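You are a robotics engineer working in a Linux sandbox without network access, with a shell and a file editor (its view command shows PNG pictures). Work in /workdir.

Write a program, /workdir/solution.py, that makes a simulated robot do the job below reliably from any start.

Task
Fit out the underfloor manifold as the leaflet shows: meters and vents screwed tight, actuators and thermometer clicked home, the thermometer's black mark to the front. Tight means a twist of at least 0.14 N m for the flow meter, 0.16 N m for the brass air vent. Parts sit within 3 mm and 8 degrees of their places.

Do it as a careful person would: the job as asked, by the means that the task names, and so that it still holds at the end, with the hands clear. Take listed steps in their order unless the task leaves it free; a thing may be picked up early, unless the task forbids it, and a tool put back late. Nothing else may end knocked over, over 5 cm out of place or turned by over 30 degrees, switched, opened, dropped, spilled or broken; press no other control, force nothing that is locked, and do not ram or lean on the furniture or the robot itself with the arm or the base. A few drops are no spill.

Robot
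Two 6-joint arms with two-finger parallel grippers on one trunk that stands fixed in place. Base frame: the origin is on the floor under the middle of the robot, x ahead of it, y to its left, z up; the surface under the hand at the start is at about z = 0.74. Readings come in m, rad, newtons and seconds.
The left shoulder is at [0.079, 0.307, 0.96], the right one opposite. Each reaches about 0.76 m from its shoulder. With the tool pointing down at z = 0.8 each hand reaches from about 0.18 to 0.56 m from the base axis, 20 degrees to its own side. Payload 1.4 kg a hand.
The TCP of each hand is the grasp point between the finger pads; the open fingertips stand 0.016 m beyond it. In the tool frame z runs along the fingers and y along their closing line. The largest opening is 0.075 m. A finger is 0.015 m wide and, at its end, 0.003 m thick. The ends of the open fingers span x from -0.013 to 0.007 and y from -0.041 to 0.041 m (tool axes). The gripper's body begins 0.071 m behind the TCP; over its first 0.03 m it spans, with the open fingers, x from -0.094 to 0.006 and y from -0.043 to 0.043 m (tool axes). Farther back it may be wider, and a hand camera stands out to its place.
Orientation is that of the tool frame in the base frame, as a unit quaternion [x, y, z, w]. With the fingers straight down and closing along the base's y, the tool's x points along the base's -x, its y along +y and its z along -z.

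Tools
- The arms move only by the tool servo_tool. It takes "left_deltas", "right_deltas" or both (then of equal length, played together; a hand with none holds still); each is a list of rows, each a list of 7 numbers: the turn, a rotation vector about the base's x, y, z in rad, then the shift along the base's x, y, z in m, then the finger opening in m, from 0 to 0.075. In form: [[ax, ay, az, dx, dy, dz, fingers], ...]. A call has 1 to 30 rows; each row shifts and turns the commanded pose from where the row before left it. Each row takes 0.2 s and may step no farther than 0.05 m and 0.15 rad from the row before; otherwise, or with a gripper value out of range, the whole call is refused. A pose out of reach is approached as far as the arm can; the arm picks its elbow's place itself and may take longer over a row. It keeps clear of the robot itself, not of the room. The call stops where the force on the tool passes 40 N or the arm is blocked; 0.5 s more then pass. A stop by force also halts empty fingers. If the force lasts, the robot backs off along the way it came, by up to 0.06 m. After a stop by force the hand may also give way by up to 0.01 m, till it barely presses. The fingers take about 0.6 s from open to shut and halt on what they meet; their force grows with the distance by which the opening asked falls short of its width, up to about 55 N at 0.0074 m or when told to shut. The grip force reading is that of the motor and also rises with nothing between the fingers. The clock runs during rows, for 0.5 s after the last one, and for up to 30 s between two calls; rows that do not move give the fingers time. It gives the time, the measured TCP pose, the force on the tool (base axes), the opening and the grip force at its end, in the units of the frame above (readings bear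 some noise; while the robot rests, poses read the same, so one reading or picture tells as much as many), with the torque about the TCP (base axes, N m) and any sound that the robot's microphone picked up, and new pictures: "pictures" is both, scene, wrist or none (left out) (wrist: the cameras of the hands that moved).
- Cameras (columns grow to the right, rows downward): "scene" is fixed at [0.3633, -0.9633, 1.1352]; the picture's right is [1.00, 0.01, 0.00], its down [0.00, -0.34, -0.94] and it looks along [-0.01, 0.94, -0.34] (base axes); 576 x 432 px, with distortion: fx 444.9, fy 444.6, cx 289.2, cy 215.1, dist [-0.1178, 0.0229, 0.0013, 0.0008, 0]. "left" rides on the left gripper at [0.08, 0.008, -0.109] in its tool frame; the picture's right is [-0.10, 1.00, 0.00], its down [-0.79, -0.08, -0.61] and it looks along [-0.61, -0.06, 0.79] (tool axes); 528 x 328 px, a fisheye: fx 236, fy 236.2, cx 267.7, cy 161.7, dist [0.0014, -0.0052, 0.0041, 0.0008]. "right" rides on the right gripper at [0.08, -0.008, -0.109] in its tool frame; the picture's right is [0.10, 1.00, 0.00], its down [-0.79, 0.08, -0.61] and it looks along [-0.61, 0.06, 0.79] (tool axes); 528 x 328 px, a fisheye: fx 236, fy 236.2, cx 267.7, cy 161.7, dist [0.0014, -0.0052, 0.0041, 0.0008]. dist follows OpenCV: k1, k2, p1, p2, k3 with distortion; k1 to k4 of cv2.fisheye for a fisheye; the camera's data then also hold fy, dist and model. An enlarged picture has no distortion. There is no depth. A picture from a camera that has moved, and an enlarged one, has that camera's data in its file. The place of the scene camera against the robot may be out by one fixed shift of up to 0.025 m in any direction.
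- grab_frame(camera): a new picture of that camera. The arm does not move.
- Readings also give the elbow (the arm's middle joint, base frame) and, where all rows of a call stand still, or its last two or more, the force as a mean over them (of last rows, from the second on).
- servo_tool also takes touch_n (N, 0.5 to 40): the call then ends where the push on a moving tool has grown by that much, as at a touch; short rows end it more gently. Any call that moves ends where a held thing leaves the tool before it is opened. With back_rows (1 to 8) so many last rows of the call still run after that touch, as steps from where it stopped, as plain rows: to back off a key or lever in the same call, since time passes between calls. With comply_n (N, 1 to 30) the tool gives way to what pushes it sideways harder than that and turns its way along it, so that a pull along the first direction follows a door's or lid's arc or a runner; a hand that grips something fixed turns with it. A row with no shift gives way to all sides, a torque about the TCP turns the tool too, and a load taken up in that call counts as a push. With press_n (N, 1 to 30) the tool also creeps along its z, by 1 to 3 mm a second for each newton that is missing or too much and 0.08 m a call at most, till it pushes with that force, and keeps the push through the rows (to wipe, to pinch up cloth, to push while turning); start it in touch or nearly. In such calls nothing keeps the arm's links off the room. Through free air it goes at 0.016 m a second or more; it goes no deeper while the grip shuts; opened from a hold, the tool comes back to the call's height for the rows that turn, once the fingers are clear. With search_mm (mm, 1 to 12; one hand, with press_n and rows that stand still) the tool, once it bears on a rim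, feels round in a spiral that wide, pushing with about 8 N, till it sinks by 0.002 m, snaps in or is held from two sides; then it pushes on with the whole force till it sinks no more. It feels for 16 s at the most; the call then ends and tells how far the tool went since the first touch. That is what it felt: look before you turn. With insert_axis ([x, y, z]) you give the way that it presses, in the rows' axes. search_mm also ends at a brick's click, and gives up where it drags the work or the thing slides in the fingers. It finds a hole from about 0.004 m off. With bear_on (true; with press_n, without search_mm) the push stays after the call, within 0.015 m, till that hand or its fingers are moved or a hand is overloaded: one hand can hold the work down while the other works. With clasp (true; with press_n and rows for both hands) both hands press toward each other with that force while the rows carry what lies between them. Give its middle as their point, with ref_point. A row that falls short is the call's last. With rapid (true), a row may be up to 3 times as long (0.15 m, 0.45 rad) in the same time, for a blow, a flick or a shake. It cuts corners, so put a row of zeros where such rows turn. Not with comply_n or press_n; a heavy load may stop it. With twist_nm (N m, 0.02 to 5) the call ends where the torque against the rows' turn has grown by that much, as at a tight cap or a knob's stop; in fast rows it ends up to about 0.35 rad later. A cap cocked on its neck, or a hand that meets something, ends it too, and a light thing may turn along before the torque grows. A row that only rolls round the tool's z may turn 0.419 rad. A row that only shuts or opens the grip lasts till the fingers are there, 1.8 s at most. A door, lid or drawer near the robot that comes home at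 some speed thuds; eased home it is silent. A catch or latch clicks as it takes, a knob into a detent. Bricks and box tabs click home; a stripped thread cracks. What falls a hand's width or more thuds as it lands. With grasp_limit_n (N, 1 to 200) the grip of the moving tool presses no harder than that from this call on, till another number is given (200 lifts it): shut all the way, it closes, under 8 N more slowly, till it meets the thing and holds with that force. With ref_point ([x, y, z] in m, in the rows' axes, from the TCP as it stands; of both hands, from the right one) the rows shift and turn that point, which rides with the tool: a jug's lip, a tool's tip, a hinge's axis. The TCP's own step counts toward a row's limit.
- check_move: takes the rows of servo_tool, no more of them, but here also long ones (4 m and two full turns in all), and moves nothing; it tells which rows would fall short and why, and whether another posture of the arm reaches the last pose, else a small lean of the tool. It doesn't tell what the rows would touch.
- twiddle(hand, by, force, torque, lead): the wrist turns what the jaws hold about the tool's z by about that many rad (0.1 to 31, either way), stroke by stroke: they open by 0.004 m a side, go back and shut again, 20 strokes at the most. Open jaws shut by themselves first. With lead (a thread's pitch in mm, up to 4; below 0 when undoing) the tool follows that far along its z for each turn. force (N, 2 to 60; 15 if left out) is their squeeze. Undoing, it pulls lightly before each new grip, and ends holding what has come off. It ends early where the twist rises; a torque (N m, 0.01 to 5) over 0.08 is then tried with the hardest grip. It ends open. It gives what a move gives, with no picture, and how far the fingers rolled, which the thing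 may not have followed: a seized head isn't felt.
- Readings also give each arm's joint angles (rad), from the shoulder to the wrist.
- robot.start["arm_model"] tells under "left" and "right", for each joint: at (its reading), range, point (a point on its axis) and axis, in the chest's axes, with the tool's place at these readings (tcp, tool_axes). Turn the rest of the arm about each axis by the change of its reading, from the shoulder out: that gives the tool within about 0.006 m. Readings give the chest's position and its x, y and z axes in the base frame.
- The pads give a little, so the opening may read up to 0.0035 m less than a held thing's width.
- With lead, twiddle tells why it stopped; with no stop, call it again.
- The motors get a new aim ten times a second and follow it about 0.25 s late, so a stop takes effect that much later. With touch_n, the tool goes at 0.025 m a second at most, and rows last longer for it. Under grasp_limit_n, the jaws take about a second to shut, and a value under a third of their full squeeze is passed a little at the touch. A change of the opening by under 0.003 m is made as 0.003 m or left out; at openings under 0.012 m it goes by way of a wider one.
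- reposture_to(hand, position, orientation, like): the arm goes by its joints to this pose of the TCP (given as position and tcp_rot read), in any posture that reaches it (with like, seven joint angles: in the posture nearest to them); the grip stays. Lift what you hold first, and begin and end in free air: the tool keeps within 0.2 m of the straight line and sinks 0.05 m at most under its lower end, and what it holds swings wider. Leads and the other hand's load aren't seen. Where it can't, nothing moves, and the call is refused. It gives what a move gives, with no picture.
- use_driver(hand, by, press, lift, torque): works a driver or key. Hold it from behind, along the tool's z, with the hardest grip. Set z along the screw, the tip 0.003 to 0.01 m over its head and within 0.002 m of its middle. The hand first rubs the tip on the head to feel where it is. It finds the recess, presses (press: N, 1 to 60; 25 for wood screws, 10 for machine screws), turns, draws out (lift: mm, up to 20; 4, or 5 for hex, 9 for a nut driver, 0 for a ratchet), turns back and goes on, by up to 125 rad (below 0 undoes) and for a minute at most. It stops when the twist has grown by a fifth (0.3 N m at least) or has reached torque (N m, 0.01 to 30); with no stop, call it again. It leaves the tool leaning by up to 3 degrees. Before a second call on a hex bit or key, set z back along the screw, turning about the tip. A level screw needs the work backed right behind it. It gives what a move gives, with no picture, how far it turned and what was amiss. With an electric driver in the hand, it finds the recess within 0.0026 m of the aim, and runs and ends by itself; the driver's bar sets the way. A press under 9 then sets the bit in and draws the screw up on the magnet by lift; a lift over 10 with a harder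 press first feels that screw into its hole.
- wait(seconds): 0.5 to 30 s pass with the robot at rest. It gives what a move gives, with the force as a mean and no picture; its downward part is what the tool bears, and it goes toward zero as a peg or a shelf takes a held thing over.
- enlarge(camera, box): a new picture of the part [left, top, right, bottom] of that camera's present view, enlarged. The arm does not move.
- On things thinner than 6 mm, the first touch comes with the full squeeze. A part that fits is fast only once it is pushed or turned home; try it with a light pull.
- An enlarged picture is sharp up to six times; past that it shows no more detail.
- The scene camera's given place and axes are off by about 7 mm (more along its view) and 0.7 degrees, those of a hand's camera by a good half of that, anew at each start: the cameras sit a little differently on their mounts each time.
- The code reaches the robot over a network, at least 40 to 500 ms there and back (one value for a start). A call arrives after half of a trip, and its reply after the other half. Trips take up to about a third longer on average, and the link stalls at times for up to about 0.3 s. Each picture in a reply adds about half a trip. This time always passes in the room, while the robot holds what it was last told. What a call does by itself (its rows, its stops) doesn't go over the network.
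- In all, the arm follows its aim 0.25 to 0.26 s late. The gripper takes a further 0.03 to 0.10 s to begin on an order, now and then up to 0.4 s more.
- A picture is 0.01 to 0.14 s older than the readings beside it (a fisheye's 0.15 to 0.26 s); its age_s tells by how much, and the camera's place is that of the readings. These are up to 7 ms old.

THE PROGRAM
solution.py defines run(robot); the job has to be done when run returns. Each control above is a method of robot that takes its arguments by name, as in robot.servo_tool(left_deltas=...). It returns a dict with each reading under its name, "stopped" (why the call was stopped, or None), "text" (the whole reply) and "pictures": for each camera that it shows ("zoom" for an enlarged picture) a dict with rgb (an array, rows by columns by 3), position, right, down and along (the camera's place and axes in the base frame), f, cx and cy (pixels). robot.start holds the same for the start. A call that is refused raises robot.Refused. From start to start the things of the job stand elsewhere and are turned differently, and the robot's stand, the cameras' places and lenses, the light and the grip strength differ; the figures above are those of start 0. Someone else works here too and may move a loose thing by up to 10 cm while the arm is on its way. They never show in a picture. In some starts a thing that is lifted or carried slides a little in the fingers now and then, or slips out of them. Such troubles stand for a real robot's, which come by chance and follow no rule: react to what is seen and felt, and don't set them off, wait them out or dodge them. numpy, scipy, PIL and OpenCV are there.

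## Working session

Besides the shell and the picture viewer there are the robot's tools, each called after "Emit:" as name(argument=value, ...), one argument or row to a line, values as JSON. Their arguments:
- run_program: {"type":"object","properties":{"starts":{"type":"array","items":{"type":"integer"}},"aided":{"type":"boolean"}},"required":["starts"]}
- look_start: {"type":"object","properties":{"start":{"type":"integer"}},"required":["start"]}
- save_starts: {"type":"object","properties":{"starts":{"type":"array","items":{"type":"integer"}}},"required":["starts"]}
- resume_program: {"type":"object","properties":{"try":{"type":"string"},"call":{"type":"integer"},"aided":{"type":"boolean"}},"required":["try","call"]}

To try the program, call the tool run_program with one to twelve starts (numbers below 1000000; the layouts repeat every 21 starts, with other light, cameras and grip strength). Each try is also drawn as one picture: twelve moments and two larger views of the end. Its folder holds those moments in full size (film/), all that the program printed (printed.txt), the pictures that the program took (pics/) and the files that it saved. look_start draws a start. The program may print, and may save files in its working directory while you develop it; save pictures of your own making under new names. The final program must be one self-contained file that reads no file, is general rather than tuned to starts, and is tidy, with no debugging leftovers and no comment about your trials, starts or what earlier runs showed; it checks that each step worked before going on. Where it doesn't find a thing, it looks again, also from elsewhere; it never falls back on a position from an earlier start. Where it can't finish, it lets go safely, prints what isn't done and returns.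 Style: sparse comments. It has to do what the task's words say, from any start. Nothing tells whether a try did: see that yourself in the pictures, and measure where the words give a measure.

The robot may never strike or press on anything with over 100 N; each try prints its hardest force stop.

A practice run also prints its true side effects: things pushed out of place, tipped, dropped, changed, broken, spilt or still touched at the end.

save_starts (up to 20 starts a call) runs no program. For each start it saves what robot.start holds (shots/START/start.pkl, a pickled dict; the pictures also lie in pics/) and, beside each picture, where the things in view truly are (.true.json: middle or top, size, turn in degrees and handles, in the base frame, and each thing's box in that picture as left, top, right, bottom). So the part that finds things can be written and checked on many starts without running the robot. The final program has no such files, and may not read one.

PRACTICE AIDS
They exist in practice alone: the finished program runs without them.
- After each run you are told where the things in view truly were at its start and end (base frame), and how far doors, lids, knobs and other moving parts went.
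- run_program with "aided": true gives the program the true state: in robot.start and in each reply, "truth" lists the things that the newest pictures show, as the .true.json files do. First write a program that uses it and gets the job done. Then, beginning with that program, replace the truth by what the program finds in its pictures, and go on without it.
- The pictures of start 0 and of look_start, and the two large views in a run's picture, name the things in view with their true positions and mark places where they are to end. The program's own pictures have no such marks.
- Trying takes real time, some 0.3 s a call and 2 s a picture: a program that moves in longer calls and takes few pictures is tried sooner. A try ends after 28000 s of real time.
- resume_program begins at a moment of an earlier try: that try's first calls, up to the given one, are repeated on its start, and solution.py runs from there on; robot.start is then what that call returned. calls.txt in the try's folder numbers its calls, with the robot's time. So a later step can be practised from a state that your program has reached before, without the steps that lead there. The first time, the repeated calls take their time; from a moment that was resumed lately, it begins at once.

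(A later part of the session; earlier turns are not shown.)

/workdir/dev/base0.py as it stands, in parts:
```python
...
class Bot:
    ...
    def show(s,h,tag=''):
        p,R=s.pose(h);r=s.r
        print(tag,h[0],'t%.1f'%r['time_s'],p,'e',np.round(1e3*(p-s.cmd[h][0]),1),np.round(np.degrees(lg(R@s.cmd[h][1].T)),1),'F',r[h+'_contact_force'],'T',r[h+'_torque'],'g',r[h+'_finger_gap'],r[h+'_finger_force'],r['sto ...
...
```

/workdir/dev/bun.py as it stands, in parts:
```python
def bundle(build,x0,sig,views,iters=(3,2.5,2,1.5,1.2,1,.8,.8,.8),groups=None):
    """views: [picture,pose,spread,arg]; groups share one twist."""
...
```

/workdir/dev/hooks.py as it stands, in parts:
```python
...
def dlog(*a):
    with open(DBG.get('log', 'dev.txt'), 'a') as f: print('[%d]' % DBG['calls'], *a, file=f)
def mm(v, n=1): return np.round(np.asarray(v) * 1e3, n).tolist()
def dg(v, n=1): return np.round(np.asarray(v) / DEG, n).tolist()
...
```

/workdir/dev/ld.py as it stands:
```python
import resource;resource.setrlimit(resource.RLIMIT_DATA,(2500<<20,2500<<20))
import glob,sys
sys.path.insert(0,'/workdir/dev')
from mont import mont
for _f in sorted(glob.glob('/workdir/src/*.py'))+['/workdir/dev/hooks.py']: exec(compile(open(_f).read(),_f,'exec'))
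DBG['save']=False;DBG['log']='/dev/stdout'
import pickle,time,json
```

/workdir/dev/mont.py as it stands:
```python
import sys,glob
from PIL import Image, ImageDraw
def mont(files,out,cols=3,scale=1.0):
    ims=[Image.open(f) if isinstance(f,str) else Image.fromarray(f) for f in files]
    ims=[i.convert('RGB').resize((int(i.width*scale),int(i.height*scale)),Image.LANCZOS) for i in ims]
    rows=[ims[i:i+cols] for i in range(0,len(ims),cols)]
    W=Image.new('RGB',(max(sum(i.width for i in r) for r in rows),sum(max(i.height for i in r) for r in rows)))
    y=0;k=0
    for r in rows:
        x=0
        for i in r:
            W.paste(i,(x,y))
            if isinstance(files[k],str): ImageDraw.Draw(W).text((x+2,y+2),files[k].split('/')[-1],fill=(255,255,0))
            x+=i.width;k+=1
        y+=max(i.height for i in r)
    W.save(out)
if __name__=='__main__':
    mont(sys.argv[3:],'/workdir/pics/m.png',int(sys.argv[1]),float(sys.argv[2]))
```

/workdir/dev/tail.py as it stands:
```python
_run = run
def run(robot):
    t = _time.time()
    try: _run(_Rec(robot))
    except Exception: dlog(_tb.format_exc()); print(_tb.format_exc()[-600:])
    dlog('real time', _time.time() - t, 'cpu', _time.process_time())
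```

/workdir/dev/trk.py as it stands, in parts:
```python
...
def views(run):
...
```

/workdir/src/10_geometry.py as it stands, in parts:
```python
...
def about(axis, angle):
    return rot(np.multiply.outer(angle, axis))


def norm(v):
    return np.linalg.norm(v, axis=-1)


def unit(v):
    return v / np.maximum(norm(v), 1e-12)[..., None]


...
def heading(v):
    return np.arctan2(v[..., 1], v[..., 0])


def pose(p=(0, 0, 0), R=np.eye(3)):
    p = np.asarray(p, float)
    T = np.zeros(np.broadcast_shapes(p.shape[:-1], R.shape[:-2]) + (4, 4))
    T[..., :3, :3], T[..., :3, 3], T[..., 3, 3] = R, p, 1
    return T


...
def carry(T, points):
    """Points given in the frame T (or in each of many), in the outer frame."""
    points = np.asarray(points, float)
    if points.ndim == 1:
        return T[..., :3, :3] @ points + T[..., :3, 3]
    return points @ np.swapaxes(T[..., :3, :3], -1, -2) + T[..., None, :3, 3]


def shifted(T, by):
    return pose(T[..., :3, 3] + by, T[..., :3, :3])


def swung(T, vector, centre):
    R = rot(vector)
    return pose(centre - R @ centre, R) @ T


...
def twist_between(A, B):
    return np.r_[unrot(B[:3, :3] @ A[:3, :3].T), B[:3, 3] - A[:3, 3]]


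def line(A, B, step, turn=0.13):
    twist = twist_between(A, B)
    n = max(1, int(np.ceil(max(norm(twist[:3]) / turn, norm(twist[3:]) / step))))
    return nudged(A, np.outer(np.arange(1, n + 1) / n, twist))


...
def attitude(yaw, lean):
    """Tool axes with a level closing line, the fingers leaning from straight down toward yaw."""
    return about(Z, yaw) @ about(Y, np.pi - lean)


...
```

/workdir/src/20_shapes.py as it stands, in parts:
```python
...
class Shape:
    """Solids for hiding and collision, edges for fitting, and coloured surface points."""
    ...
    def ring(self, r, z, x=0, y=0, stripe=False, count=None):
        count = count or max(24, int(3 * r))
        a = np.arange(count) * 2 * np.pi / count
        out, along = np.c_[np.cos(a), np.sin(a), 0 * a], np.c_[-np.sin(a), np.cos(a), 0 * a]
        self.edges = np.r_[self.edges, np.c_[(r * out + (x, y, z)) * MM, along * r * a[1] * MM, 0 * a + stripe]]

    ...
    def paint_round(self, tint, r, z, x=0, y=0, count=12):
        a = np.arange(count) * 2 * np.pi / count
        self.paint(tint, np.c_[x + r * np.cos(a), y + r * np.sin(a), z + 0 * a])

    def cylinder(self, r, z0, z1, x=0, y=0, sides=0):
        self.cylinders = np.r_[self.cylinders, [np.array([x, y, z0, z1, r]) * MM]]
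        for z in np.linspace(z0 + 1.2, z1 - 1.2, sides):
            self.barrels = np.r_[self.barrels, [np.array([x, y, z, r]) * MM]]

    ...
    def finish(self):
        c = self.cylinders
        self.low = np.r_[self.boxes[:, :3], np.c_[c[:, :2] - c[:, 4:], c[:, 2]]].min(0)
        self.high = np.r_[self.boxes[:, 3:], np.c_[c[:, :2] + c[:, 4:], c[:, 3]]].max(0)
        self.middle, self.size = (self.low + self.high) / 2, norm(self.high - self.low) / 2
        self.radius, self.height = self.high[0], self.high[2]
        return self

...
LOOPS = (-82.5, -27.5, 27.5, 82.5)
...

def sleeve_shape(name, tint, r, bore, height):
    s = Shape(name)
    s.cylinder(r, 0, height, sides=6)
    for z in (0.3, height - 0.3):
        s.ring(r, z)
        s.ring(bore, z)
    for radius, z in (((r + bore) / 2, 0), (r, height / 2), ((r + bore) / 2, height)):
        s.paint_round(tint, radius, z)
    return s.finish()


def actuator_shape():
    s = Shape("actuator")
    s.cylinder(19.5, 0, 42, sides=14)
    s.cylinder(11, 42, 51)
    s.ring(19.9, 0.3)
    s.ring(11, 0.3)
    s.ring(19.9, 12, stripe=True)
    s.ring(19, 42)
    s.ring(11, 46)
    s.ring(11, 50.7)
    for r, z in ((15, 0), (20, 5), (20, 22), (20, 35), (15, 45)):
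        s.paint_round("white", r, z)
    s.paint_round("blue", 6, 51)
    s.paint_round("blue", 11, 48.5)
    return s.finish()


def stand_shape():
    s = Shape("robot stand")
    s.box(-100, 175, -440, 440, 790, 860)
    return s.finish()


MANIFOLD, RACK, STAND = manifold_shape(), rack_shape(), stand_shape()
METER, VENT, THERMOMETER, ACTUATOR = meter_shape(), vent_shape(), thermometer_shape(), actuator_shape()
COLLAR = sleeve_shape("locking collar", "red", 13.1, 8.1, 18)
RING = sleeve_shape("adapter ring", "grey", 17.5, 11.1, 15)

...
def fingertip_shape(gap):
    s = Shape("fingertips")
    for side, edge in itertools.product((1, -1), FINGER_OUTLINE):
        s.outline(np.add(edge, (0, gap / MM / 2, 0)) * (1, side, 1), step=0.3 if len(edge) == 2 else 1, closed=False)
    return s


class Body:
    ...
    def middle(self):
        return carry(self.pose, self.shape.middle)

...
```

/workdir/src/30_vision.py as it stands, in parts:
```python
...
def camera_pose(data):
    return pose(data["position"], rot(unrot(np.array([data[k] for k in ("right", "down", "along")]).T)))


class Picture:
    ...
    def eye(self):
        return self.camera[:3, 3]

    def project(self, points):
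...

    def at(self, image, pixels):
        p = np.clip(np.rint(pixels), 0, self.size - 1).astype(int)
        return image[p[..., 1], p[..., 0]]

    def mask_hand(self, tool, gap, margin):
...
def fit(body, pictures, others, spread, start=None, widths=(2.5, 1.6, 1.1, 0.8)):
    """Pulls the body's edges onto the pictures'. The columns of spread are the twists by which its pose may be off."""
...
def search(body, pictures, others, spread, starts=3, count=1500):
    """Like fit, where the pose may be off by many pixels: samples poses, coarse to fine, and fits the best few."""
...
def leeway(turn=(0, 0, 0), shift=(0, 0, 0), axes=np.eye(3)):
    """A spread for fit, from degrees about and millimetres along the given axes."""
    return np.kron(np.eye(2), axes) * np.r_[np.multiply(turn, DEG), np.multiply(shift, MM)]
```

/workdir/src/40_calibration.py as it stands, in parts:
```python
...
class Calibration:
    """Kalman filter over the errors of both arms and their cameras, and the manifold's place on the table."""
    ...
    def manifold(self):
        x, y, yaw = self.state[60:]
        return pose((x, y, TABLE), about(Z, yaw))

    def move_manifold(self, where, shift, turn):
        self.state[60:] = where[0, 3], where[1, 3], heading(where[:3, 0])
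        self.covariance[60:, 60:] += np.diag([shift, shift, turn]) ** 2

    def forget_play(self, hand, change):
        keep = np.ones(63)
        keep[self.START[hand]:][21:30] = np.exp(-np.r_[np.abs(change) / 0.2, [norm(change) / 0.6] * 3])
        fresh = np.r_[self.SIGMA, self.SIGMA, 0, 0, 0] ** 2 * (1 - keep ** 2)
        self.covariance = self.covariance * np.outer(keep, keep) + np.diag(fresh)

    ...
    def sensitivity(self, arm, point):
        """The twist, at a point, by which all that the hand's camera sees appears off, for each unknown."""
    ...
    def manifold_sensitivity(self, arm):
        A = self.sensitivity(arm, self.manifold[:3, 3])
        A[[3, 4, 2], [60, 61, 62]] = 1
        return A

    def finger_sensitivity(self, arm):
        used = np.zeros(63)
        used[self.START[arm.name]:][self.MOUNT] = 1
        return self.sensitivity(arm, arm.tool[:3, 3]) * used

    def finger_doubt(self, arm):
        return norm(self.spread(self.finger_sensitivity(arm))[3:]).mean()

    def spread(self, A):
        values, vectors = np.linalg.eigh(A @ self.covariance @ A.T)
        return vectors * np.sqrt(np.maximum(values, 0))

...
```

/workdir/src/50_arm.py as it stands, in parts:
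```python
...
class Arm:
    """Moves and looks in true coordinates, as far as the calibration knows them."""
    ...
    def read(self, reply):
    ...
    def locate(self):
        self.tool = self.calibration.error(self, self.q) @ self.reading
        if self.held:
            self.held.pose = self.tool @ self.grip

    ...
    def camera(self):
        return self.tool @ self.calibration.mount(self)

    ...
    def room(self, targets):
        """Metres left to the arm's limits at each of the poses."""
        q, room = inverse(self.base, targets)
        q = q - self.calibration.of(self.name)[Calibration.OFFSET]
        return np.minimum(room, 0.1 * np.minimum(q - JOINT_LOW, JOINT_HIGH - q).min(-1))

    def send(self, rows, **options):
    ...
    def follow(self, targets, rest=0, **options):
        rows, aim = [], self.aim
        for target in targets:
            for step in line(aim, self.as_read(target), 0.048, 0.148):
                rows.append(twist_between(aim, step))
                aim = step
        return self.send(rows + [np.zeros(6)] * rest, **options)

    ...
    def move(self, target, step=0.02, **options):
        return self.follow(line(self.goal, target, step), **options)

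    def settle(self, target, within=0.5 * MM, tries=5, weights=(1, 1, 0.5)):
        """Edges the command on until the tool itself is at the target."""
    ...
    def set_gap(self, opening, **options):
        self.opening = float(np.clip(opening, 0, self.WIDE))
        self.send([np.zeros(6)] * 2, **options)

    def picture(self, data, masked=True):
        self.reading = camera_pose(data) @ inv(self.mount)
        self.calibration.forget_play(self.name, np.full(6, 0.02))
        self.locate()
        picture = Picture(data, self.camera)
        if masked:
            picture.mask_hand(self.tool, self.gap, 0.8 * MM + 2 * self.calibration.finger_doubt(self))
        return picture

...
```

View /workdir/pics/m.png

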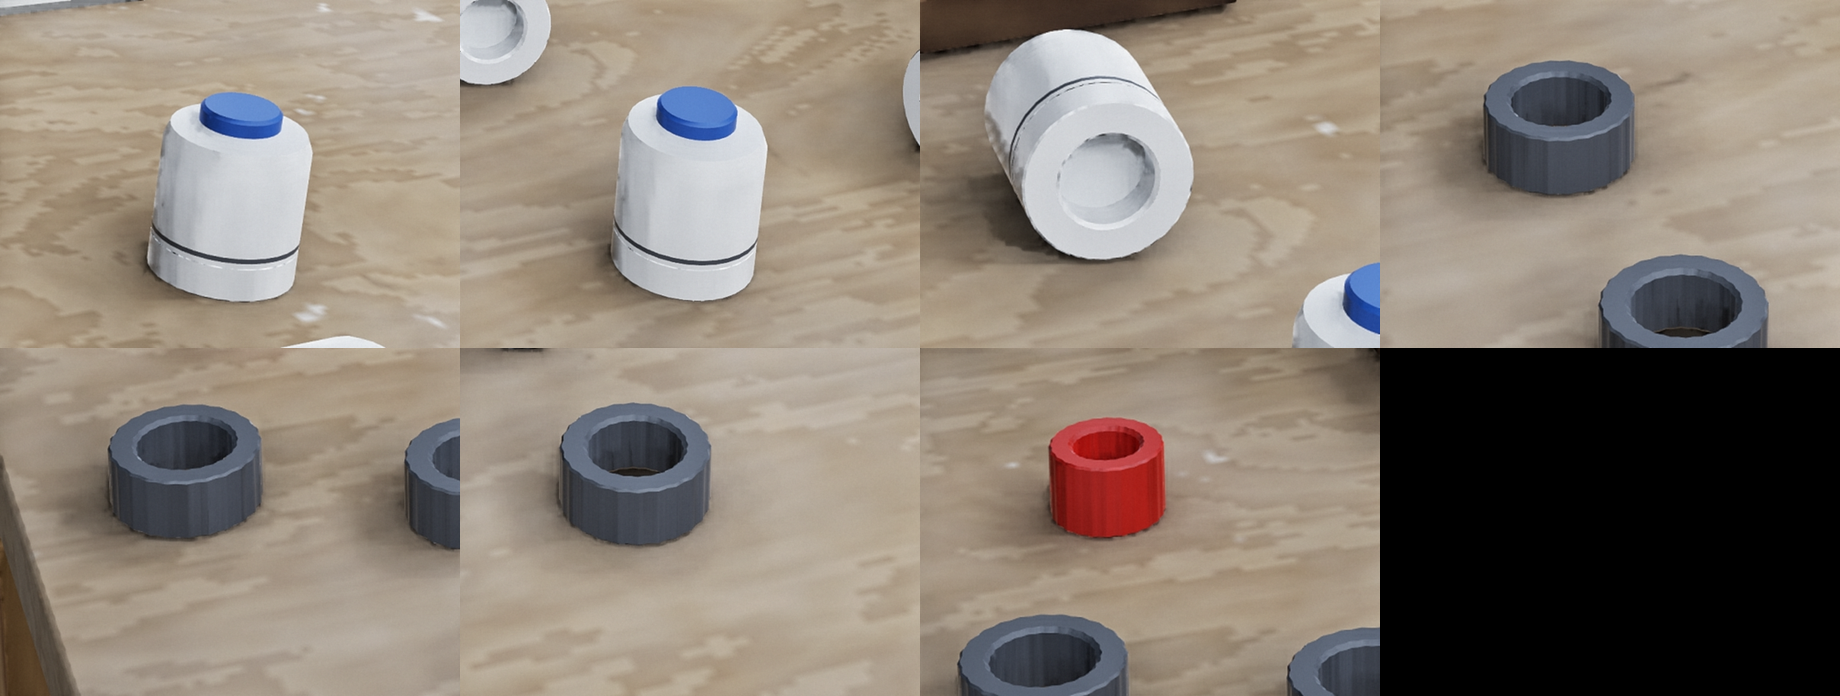

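```bash
cd /workdir && python - <<'EOF'
s=open('src/30_vision.py').read()
s=s.replace('''    def at(self, image, pixels):''','''    def at_height(self, pixels, z):
        """The points at this height that the pixels show."""
        p = (np.asarray(pixels, float) - self.centre) / self.f
        depth = np.ones_like(p[..., :1])
        if self.fisheye is not None:
            angle = bent = np.maximum(norm(p), 1e-9)[..., None]
            for _ in range(3):
                angle = bent / np.polyval([*self.fisheye[::-1], 1], angle ** 2)
            p, depth = p * np.sin(angle) / bent, np.cos(angle)
        rays = np.concatenate([p, depth], -1) @ self.camera[:3, :3].T
        return self.eye + rays * (z - self.eye[2]) / np.minimum(rays[..., 2:], -1e-3)

    def at(self, image, pixels):''')
open('src/30_vision.py','w').write(s)
EOF
grep -h -o '"name": "white actuator[^}]*' shots/*/pics/*.true.json | head -4
cat > dev/t3.py <<'EOF'
exec(open('dev/ld.py').read());exec(open('dev/bun.py').read())
L=pickle.load(open(f'runs/006_start17/log.pkl','rb'))
part=[r['pictures']['zoom'] for tag,k,r in L if tag=='part'];P=[Picture(d,camera_pose(d)) for d in part]
def act(x,_):
    s=Shape('a');s.cylinder(x[0],0,9,sides=3);s.cylinder(x[1],12,40,sides=11);s.cylinder(16,40,x[3]-.3);s.cylinder(x[4],x[3],50,sides=2);s.cylinder(19,8,13)
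    s.ring(x[0],0,count=60);s.ring(x[2],x[3],count=50);s.ring(x[4],x[3],count=30);s.ring(x[5],51,count=30);s.ring(x[6],0,count=30);s.ring(x[1]+.15,x[7],count=60,stripe=True);return s.finish()
def slv(x,_):
    s=Shape('a');s.cylinder(x[0],0,x[1],sides=6)
    for z in (0,x[1]): s.ring(x[0],z,count=48);s.ring(x[2],z,count=30)
    return s.finish()
ims=[]
for bd,x0,sig,items in ((act,[19.9,19.5,17.3,46,11,10.5,12,12],[.05,1,1,1,1,1,1,1],[(0,(290,250)),(1,(288,245)),(2,(212,180))]),(slv,[17.4,15,11.3],[.1,.3,1],[(3,(225,160)),(4,(230,155)),(5,(220,158))]),(slv,[13.1,18,8.2],[.1,.3,1],[(6,(233,162))])):
    sh=bd(x0,0);views=[]
    for i,u in items:
        p=P[i];S=leeway((1,1,0),(5,5,5))
        if i==2:
            R=about(Z,90*DEG)@about(Y,90*DEG);T=pose(p.at_height(u,.76)-R@sh.middle,R);S=leeway((2,2,15),(7,7,5))
        else: T=pose(p.at_height(u,TABLE+sh.middle[2])-sh.middle)
        f=search(Body(sh,T),[p],[],S);views.append((p,f.pose,S,0))
    ims+=bundle(bd,x0,sig,views)[2]
mont([i[:,80:450] for i in ims],'pics/m.png',4,1.2)
EOF
timeout 300 python dev/t3.py
```

```text
"name": "white actuator", "centre": [0.509, -0.276, 0.759], "size": [0.04, 0.04, 0.051], "yaw": 77.0, "tilt": 93, "foot_top_z": [0.738, 0.78], "box": [45, 194, 60, 210]
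"name": "white actuator", "centre": [0.509, -0.276, 0.759], "size": [0.04, 0.04, 0.051], "yaw": 77.0, "tilt": 93, "foot_top_z": [0.738, 0.78], "box": [205, 136, 237, 164]
"name": "white actuator", "centre": [0.509, -0.276, 0.759], "size": [0.04, 0.04, 0.051], "yaw": 77.0, "tilt": 93, "foot_top_z": [0.738, 0.78], "box": [342, 265, 372, 296]
"name": "white actuator", "centre": [0.569, -0.271, 0.759], "size": [0.04, 0.04, 0.051], "yaw": 82.0, "tilt": 93, "foot_top_z": [0.738, 0.78], "box": [111, 198, 136, 217]
x [19.93, 20.07, 17.17, 45.93, 10.98, 10.04, 12.21, 12.53] 
sd [0.04, 0.06, 0.18, 0.13, 0.1, 0.11, 0.1, 0.1] 
scores [0.64, 0.6, 0.64]
x [17.46, 14.9, 11.07] 
sd [0.06, 0.1, 0.08] 
scores [0.59, 0.55, 0.54]
x [13.18, 17.78, 8.67] 
sd [0.07, 0.15, 0.15] 
scores [0.58]
```

View /workdir/pics/m.png

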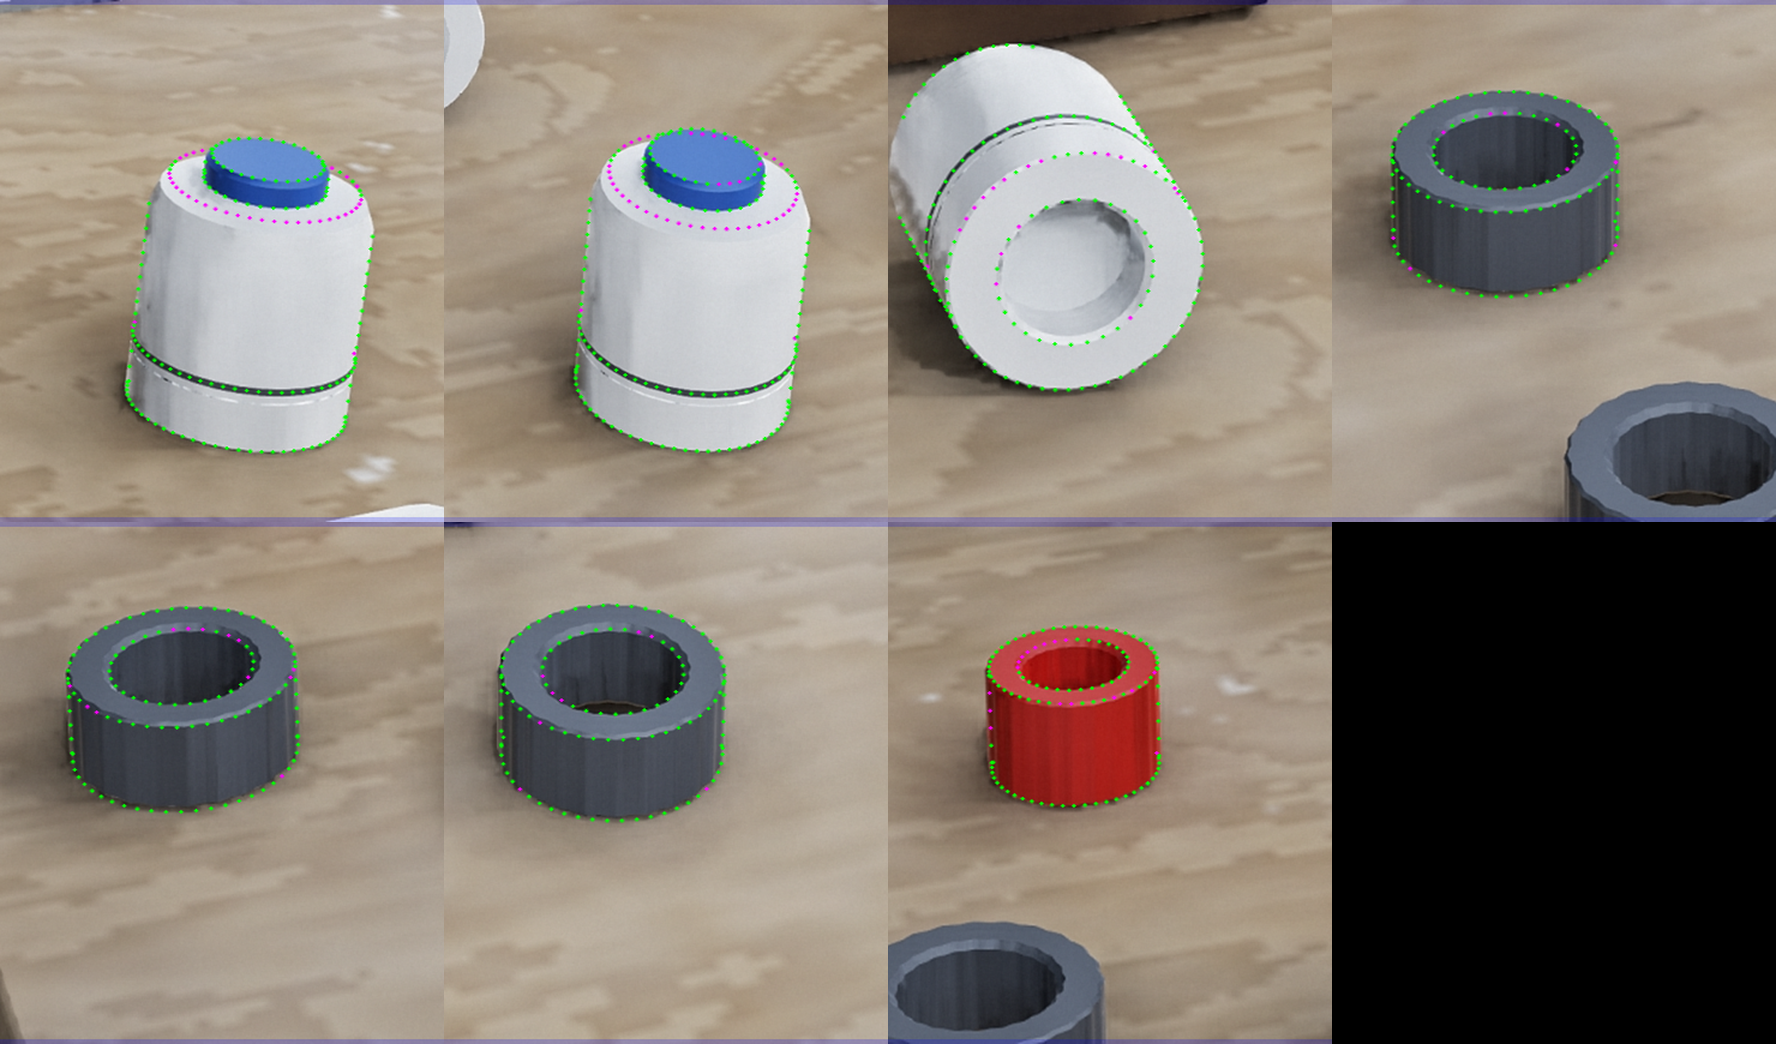

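```bash
cd /workdir && python - <<'EOF'
s=open('src/20_shapes.py').read()
a=s.index('def sleeve_shape');b=s.index('def stand_shape')
s=s[:a]+'''def sleeve_shape(name, tint, r, bore, height):
    s = Shape(name)
    s.cylinder(r, 0, height, sides=6)
    for z in (0.1, height - 0.1):
        s.ring(r, z)
        s.ring(bore, z)
    for radius, z in (((r + bore) / 2, 0), (r, height / 2), ((r + bore) / 2, height)):
        s.paint_round(tint, radius, z)
    return s.finish()


def actuator_shape():
    s = Shape("actuator")
    s.cylinder(20, 0, 40, sides=14)
    s.cylinder(17.5, 40, 44)
    s.cylinder(11, 44, 50)
    s.cylinder(10, 50, 51)
    for r, z in ((19.95, 0), (12.2, 0), (18, 44), (11, 46), (10.05, 51)):
        s.ring(r, z)
    s.ring(20.2, 12.5, stripe=True)
    for r, z in ((16, 0), (20, 5), (20, 22), (20, 35), (15, 45)):
        s.paint_round("white", r, z)
    s.paint_round("blue", 6, 51)
    s.paint_round("blue", 11, 48.5)
    return s.finish()


'''+s[b:]
s=s.replace('13.1, 8.1, 18)','13.15, 8.4, 18)').replace('17.5, 11.1, 15)','17.46, 11.1, 15)')
open('src/20_shapes.py','w').write(s)

s=open('src/40_calibration.py').read()
a=s.index('    def spread(self, A)')
s=s[:a]+'''    def spread(self, A, freedom=RIGID, factor=1):
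        values, vectors = np.linalg.eigh(factor ** 2 * A @ self.covariance @ A.T + freedom @ freedom.T)
        return vectors * np.sqrt(np.maximum(values, 0))

    def learn(self, arm, result, expected, sensitivity, freedom=RIGID):
        """Takes in a fit of something whose pose should be expected(), but for its freedom. Returns the mended fit."""
        in_camera, before, P = inv(arm.camera) @ result.pose, self.state.copy(), self.covariance
        for _ in range(4):
            A = sensitivity(arm)
            off = twist_between(expected(), arm.camera @ in_camera) + A @ (self.state - before)
            gain = P @ A.T @ np.linalg.inv(np.eye(6) + result.information @ (A @ P @ A.T + freedom @ freedom.T))
            self.state = before + gain @ (result.information @ off + result.pull)
            arm.locate()
        P = P - gain @ result.information @ A @ P
        self.covariance = (P + P.T) / 2
        return arm.camera @ in_camera
'''
open('src/40_calibration.py','w').write(s)
open('src/30_vision.py','a').write('''

RIGID = leeway()
''')

s=open('src/50_arm.py').read()
a=s.index('    def picture(self')
s=s[:a]+'''    def picture(self, take, masked=True):
        """Pictures are older than their readings, so one taken while the arm still creeps is taken again."""
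        for _ in range(3):
            data, before = take(), self.reading
            self.reading = camera_pose(data) @ inv(self.mount)
            creep = twist_between(before, self.reading)
            if norm(creep[3:]) < 0.25 * MM and norm(creep[:3]) < 0.1 * DEG:
                break
        self.calibration.forget_play(self.name, np.full(6, 0.02))
        self.locate()
        picture = Picture(data, self.camera)
        if masked:
            picture.mask_hand(self.tool, self.gap, 0.6 * MM + 2 * self.calibration.finger_doubt(self))
        return picture

    def look(self):
        return self.picture(lambda: self.robot.grab_frame(camera=self.name)["pictures"][self.name])

    def zoom(self, point, radius, masked=True):
        """An enlarged picture of a ball round the point."""
        whole = Picture(self.lens, self.camera)
        half = np.clip(whole.f[0] * radius / norm(point - whole.eye), 36, 120)
        pixel = np.clip(whole.project(point), half, whole.size - half)
        box = [int(v) for v in (*(pixel - half), *(pixel + half))]
        return self.picture(lambda: self.robot.enlarge(camera=self.name, box=box)["pictures"]["zoom"], masked)
'''
open('src/50_arm.py','w').write(s)
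EOF
cat > dev/x0.py <<'EOF'


class Lab:
    def __init__(self, robot):
        self.robot=robot;self.cal=Calibration();self.arms={h:Arm(robot,h,self.cal) for h in('left','right')}
        self.parts=[];SH={'flow meter':METER,'brass air vent':VENT,'dial thermometer':THERMOMETER,'red locking collar':COLLAR,'grey adapter ring':RING,'white actuator':ACTUATOR}
        for t in robot.start['truth']:
            T=pose([*t['centre'][:2],t['foot_top_z'][0]],about(Z,t['yaw']*DEG))
            if t['name'] in SH: self.parts.append(Body(SH[t['name']],T))
            else: self.cal.move_manifold(T,0,0)
        self.manifold=Body(MANIFOLD,self.cal.manifold)
        T=self.of(THERMOMETER)[0].pose@pose((.02,-.065,-.004));self.rack=Body(RACK,T)
    def of(self,sh): return [p for p in self.parts if p.shape is sh]
    def bodies(self): return [self.manifold,self.rack]+self.parts
    def track(self,arm,p):
        cal=self.cal;self.manifold.pose=cal.manifold
        f=search(self.manifold,[p],self.bodies(),cal.spread(cal.manifold_sensitivity(arm),factor=1.5))
        if f.score>.55 and f.count>40: cal.learn(arm,f,lambda:cal.manifold,cal.manifold_sensitivity)
        self.manifold.pose=cal.manifold;p.camera=arm.camera;p.jaws=inv(arm.tool),p.jaws[1]
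    def fingers(self,arm):
        p=arm.zoom(arm.tool[:3,3],.055,False);cal=self.cal
        f=search(Body(fingertip_shape(arm.gap),arm.tool),[p],[],cal.spread(cal.finger_sensitivity(arm),factor=1.3))
        if f.score>.55: cal.learn(arm,f,lambda:arm.tool,cal.finger_sensitivity)
    def observe(self,arm,body,p,freedom):
        cal=self.cal;sens=lambda arm:cal.sensitivity(arm,body.pose[:3,3])
        f=search(body,[p],self.bodies(),cal.spread(sens(arm),freedom,1.5))
        if f.score>.45: body.pose=cal.learn(arm,f,lambda:body.pose,sens,freedom)
        return f
    def inhand(self,arm,p):
        f=search(arm.held,[p],[b for b in self.bodies()],leeway((1,3,3*(arm.held.shape is THERMOMETER)),(2,.5,2),arm.tool[:3,:3]))
        if f.score>.4: arm.grip=inv(arm.tool)@f.pose;arm.locate()
        dlog('grip',mm(arm.grip[:3,3]),dg(arm.grip[:2,2]))
    def travel(self,arm,T,top=.97):
        A=arm.goal
        up=shifted(A,Z*max(0,top-A[2,3]));dn=shifted(T,Z*max(0,top-T[2,3]))
        arm.follow([*line(A,up,.025),*line(up,dn,.035),*line(dn,T,.025)])
    def tour(self,arm):
        M=self.cal.manifold[:3,3];s=arm.side
        for i,(dx,dy,z,yaw,lean) in enumerate(((-.1,.15,1.0,-10,20),(-.1,.03,.95,50,25),(-.12,.1,.93,-40,15))):
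            p=M+(dx,dy*s,0);p[2]=z
            T=pose(p,attitude(heading(p-arm.base)+yaw*s*DEG,lean*DEG))
            while arm.room(T)<.02: T[:2,3]-=.01*unit((p-arm.base)[:2])
            arm.move(T,.035)
            if i==0: self.fingers(arm)
            self.track(arm,arm.look())
    def grasp_pose(self,arm,P,yaw,lean,h):
        R=attitude(yaw,lean);return pose(P[:3,3]+Z*h-R@(-.001,0,.009),R)
    def pick(self,arm,part,yaw,lean,h,**k):
        arm.opening=2*part.shape.radius+.022
        self.travel(arm,shifted(self.grasp_pose(arm,part.pose,yaw,lean,h),Z*(part.shape.height-h+.025)))
        self.observe(arm,part,arm.zoom(part.middle,.06),leeway((.2,.2,5*(part.shape is THERMOMETER)),(6,6,.7)))
        T=self.grasp_pose(arm,part.pose,yaw,lean,h);arm.move(shifted(T,Z*.02),.015);arm.move(T,.007);arm.settle(T,.8*MM)
        arm.set_gap(0,**k);arm.held,arm.grip=part,inv(arm.tool)@part.pose;arm.grip[1,3]=0
        self.st(arm,'picked')
    def st(self,arm,tag,seat=None):
        d=twist_between(arm.aim,arm.reading)
        dlog(tag,'t=%.1f'%arm.reply['time_s'],'lag',mm(d[3:]),dg(d[:3]),'F',arm.force.tolist(),'T',arm.torque.tolist(),'gap',mm(arm.gap),arm.reply[arm.name+'_finger_force'],'q6',dg(arm.q[5]),
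             *(('part',mm(arm.held.pose[:3,3]-carry(self.cal.manifold,seat)),dg(arm.held.pose[:2,2])) if seat is not None and arm.held else ()))
    def over(self,arm,seat,up):
        P=arm.held.pose;T=swung(arm.tool,np.cross(P[:3,2],Z),P[:3,3])
        return shifted(T,carry(self.cal.manifold,seat)+Z*up-P[:3,3])
    def see(self,arm,seat):
        p=arm.zoom(carry(self.cal.manifold,seat)+Z*.01,.07);self.track(arm,p);self.inhand(arm,p);self.st(arm,'seen',seat)
    def align(self,arm,seat,yaw,lean,h):
        T=self.grasp_pose(arm,pose(carry(self.cal.manifold,seat)),yaw,lean,h);dlog('room',arm.room(T))
        self.travel(arm,shifted(T,Z*.02));self.see(arm,seat)
        arm.settle(self.over(arm,seat,.004));self.see(arm,seat);arm.settle(self.over(arm,seat,.003),.4*MM);self.st(arm,'aligned',seat)
    def scene(self,P,half=.05):
        d=self.robot.start['pictures']['scene'];C=camera_pose(d);p=carry(inv(C),P);u=p[:2]/p[2];u=u*(1+d['dist'][0]*(u@u))*d['f']+(d['cx'],d['cy']);s=half*d['f']/norm(p)
        try: self.robot.enlarge(camera='scene',box=[int(x) for x in (max(0,u[0]-s*4/3),max(0,u[1]-s),min(576,u[0]+s*4/3),min(432,u[1]+s))])
        except Exception as e: dlog(e)
    def truth(self,name,near):
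        r=self.robot.grab_frame(camera='scene')
        L=[t for t in r['truth'] if name in t['name']]
        if L:
            t=min(L,key=lambda t:norm(t['centre']-near));dlog('TRUTH',{k:v for k,v in t.items() if k not in('box','size')},[(t['centre'],t['yaw']) for t in r['truth'][:1]])
EOF
cat > dev/e2.py <<'EOF'
def run(robot):
    L=Lab(robot);a=L.arms['left'];L.tour(a)
    for n,(part,h) in enumerate(((L.of(METER)[0],.018),(L.of(METER)[2],.05))):
        seat=np.array([LOOPS[n],48,107])*MM;S=carry(L.cal.manifold,seat)
        L.pick(a,part,heading(part.pose[:3,1]),0,h)
        yaw=heading(S-a.base)+.6
        L.align(a,seat,yaw,0,h);L.scene(S+Z*.03)
        for i in range(5):
            a.send([np.r_[0,0,0,0,0,-.001]]*2+[np.zeros(6)]*2);L.st(a,'down',seat)
        L.see(a,seat);L.truth('meter',S);L.scene(S+Z*.03)
        for i in range(6):
            a.read(robot.twiddle(hand='left',by=4,force=20,torque=.2,lead=1.5));L.st(a,'twiddle',seat);L.truth('meter',S)
            if a.reply['stopped']: break
        L.see(a,seat);L.scene(S+Z*.03)
        a.opening=.04;a.send([np.zeros(6)]*2);L.st(a,'open',seat);a.aim=a.reading;a.held=None
        a.move(shifted(a.goal,Z*.08));L.st(a,'up');L.truth('meter',S)
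EOF
cat > dev/mk.sh <<'EOF'
#!/bin/bash
cd /workdir; cat src/*.py dev/hooks.py "$@" dev/tail.py > solution.py; python -m py_compile solution.py && wc -l solution.py
EOF
chmod +x dev/mk.sh; dev/mk.sh dev/x0.py dev/e2.py; python -c "
import json
for s in (18,):
  for t in json.load(open(f'shots/{s}/pics/000_scene.true.json'))['things']: print(t['name'],t['centre'],t['yaw'])"
```

```text
1008 solution.py
underfloor manifold [0.417, 0.025, 0.8] -87.0
red locking collar [0.275, 0.329, 0.749] 1.0
red locking collar [0.608, 0.078, 0.749] -140.0
red locking collar [0.247, 0.053, 0.749] 49.0
red locking collar [0.266, 0.124, 0.749] -98.0
grey adapter ring [0.564, -0.395, 0.747] 42.0
grey adapter ring [0.718, -0.191, 0.747] -68.0
grey adapter ring [0.249, -0.193, 0.747] -119.0
grey adapter ring [0.643, -0.181, 0.747] -166.0
flow meter [0.344, 0.449, 0.787] -70.0
flow meter [0.401, 0.47, 0.787] -70.0
flow meter [0.363, 0.398, 0.787] -70.0
flow meter [0.42, 0.418, 0.787] -70.0
brass air vent [0.388, 0.345, 0.784] -70.0
brass air vent [0.454, 0.369, 0.784] -70.0
dial thermometer [0.488, 0.464, 0.761] -70.0
```

Emit:
run_program(
  starts=[18],
  aided=true,
)

```text
start 18: the program ran to its end; ended at 175 s after 107 calls; force stops 0; side effects: none; picture: runs/007_start18/film.png
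truly, at the start (base frame, m): underfloor manifold middle [0.417, 0.025, 0.8], turned -87.0 degrees; red locking collar middle [0.275, 0.329, 0.749], turned 1.0 degrees; red locking collar middle [0.608, 0.078, 0.749], turned -140.0 degrees; red locking collar middle [0.247, 0.053, 0.749], turned 49.0 degrees; red locking collar middle [0.266, 0.124, 0.749], turned -98.0 degrees; grey adapter ring middle [0.564, -0.395, 0.747], turned 42.0 degrees; grey adapter ring middle [0.718, -0.191, 0.747], turned -68.0 degrees; grey adapter ring middle [0.249, -0.193, 0.747], turned -119.0 degrees; grey adapter ring middle [0.643, -0.181, 0.747], turned -166.0 degrees; flow meter middle [0.344, 0.449, 0.787], turned -70.0 degrees; flow meter middle [0.401, 0.47, 0.787], turned -70.0 degrees; flow meter middle [0.363, 0.398, 0.787], turned -70.0 degrees; flow meter middle [0.42, 0.418, 0.787], turned -70.0 degrees; brass air vent middle [0.388, 0.345, 0.784], turned -70.0 degrees; brass air vent middle [0.454, 0.369, 0.784], turned -70.0 degrees; dial thermometer middle [0.488, 0.464, 0.761], turned -70.0 degrees
truly, at the end (base frame, m): underfloor manifold middle [0.411, 0.114, 0.8], turned -77.0 degrees; red locking collar middle [0.275, 0.329, 0.749], turned 1.0 degrees; red locking collar middle [0.608, 0.078, 0.749], turned -140.0 degrees; red locking collar middle [0.247, 0.053, 0.749], turned 49.0 degrees; red locking collar middle [0.266, 0.124, 0.749], turned -98.0 degrees; grey adapter ring middle [0.564, -0.395, 0.747], turned 42.0 degrees; grey adapter ring middle [0.718, -0.191, 0.747], turned -68.0 degrees; grey adapter ring middle [0.249, -0.193, 0.747], turned -119.0 degrees; grey adapter ring middle [0.643, -0.181, 0.747], turned -166.0 degrees; flow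 meter middle [0.439, 0.205, 0.877], turned 53.0 degrees; flow meter middle [0.403, 0.477, 0.787], turned -73.0 degrees; flow meter middle [0.362, 0.407, 0.787], turned -73.0 degrees; flow meter middle [0.419, 0.424, 0.787], turned -73.0 degrees; brass air vent middle [0.383, 0.353, 0.784], turned -73.0 degrees; brass air vent middle [0.45, 0.373, 0.784], turned -73.0 degrees; dial thermometer middle [0.49, 0.467, 0.761], turned -73.0 degrees
```

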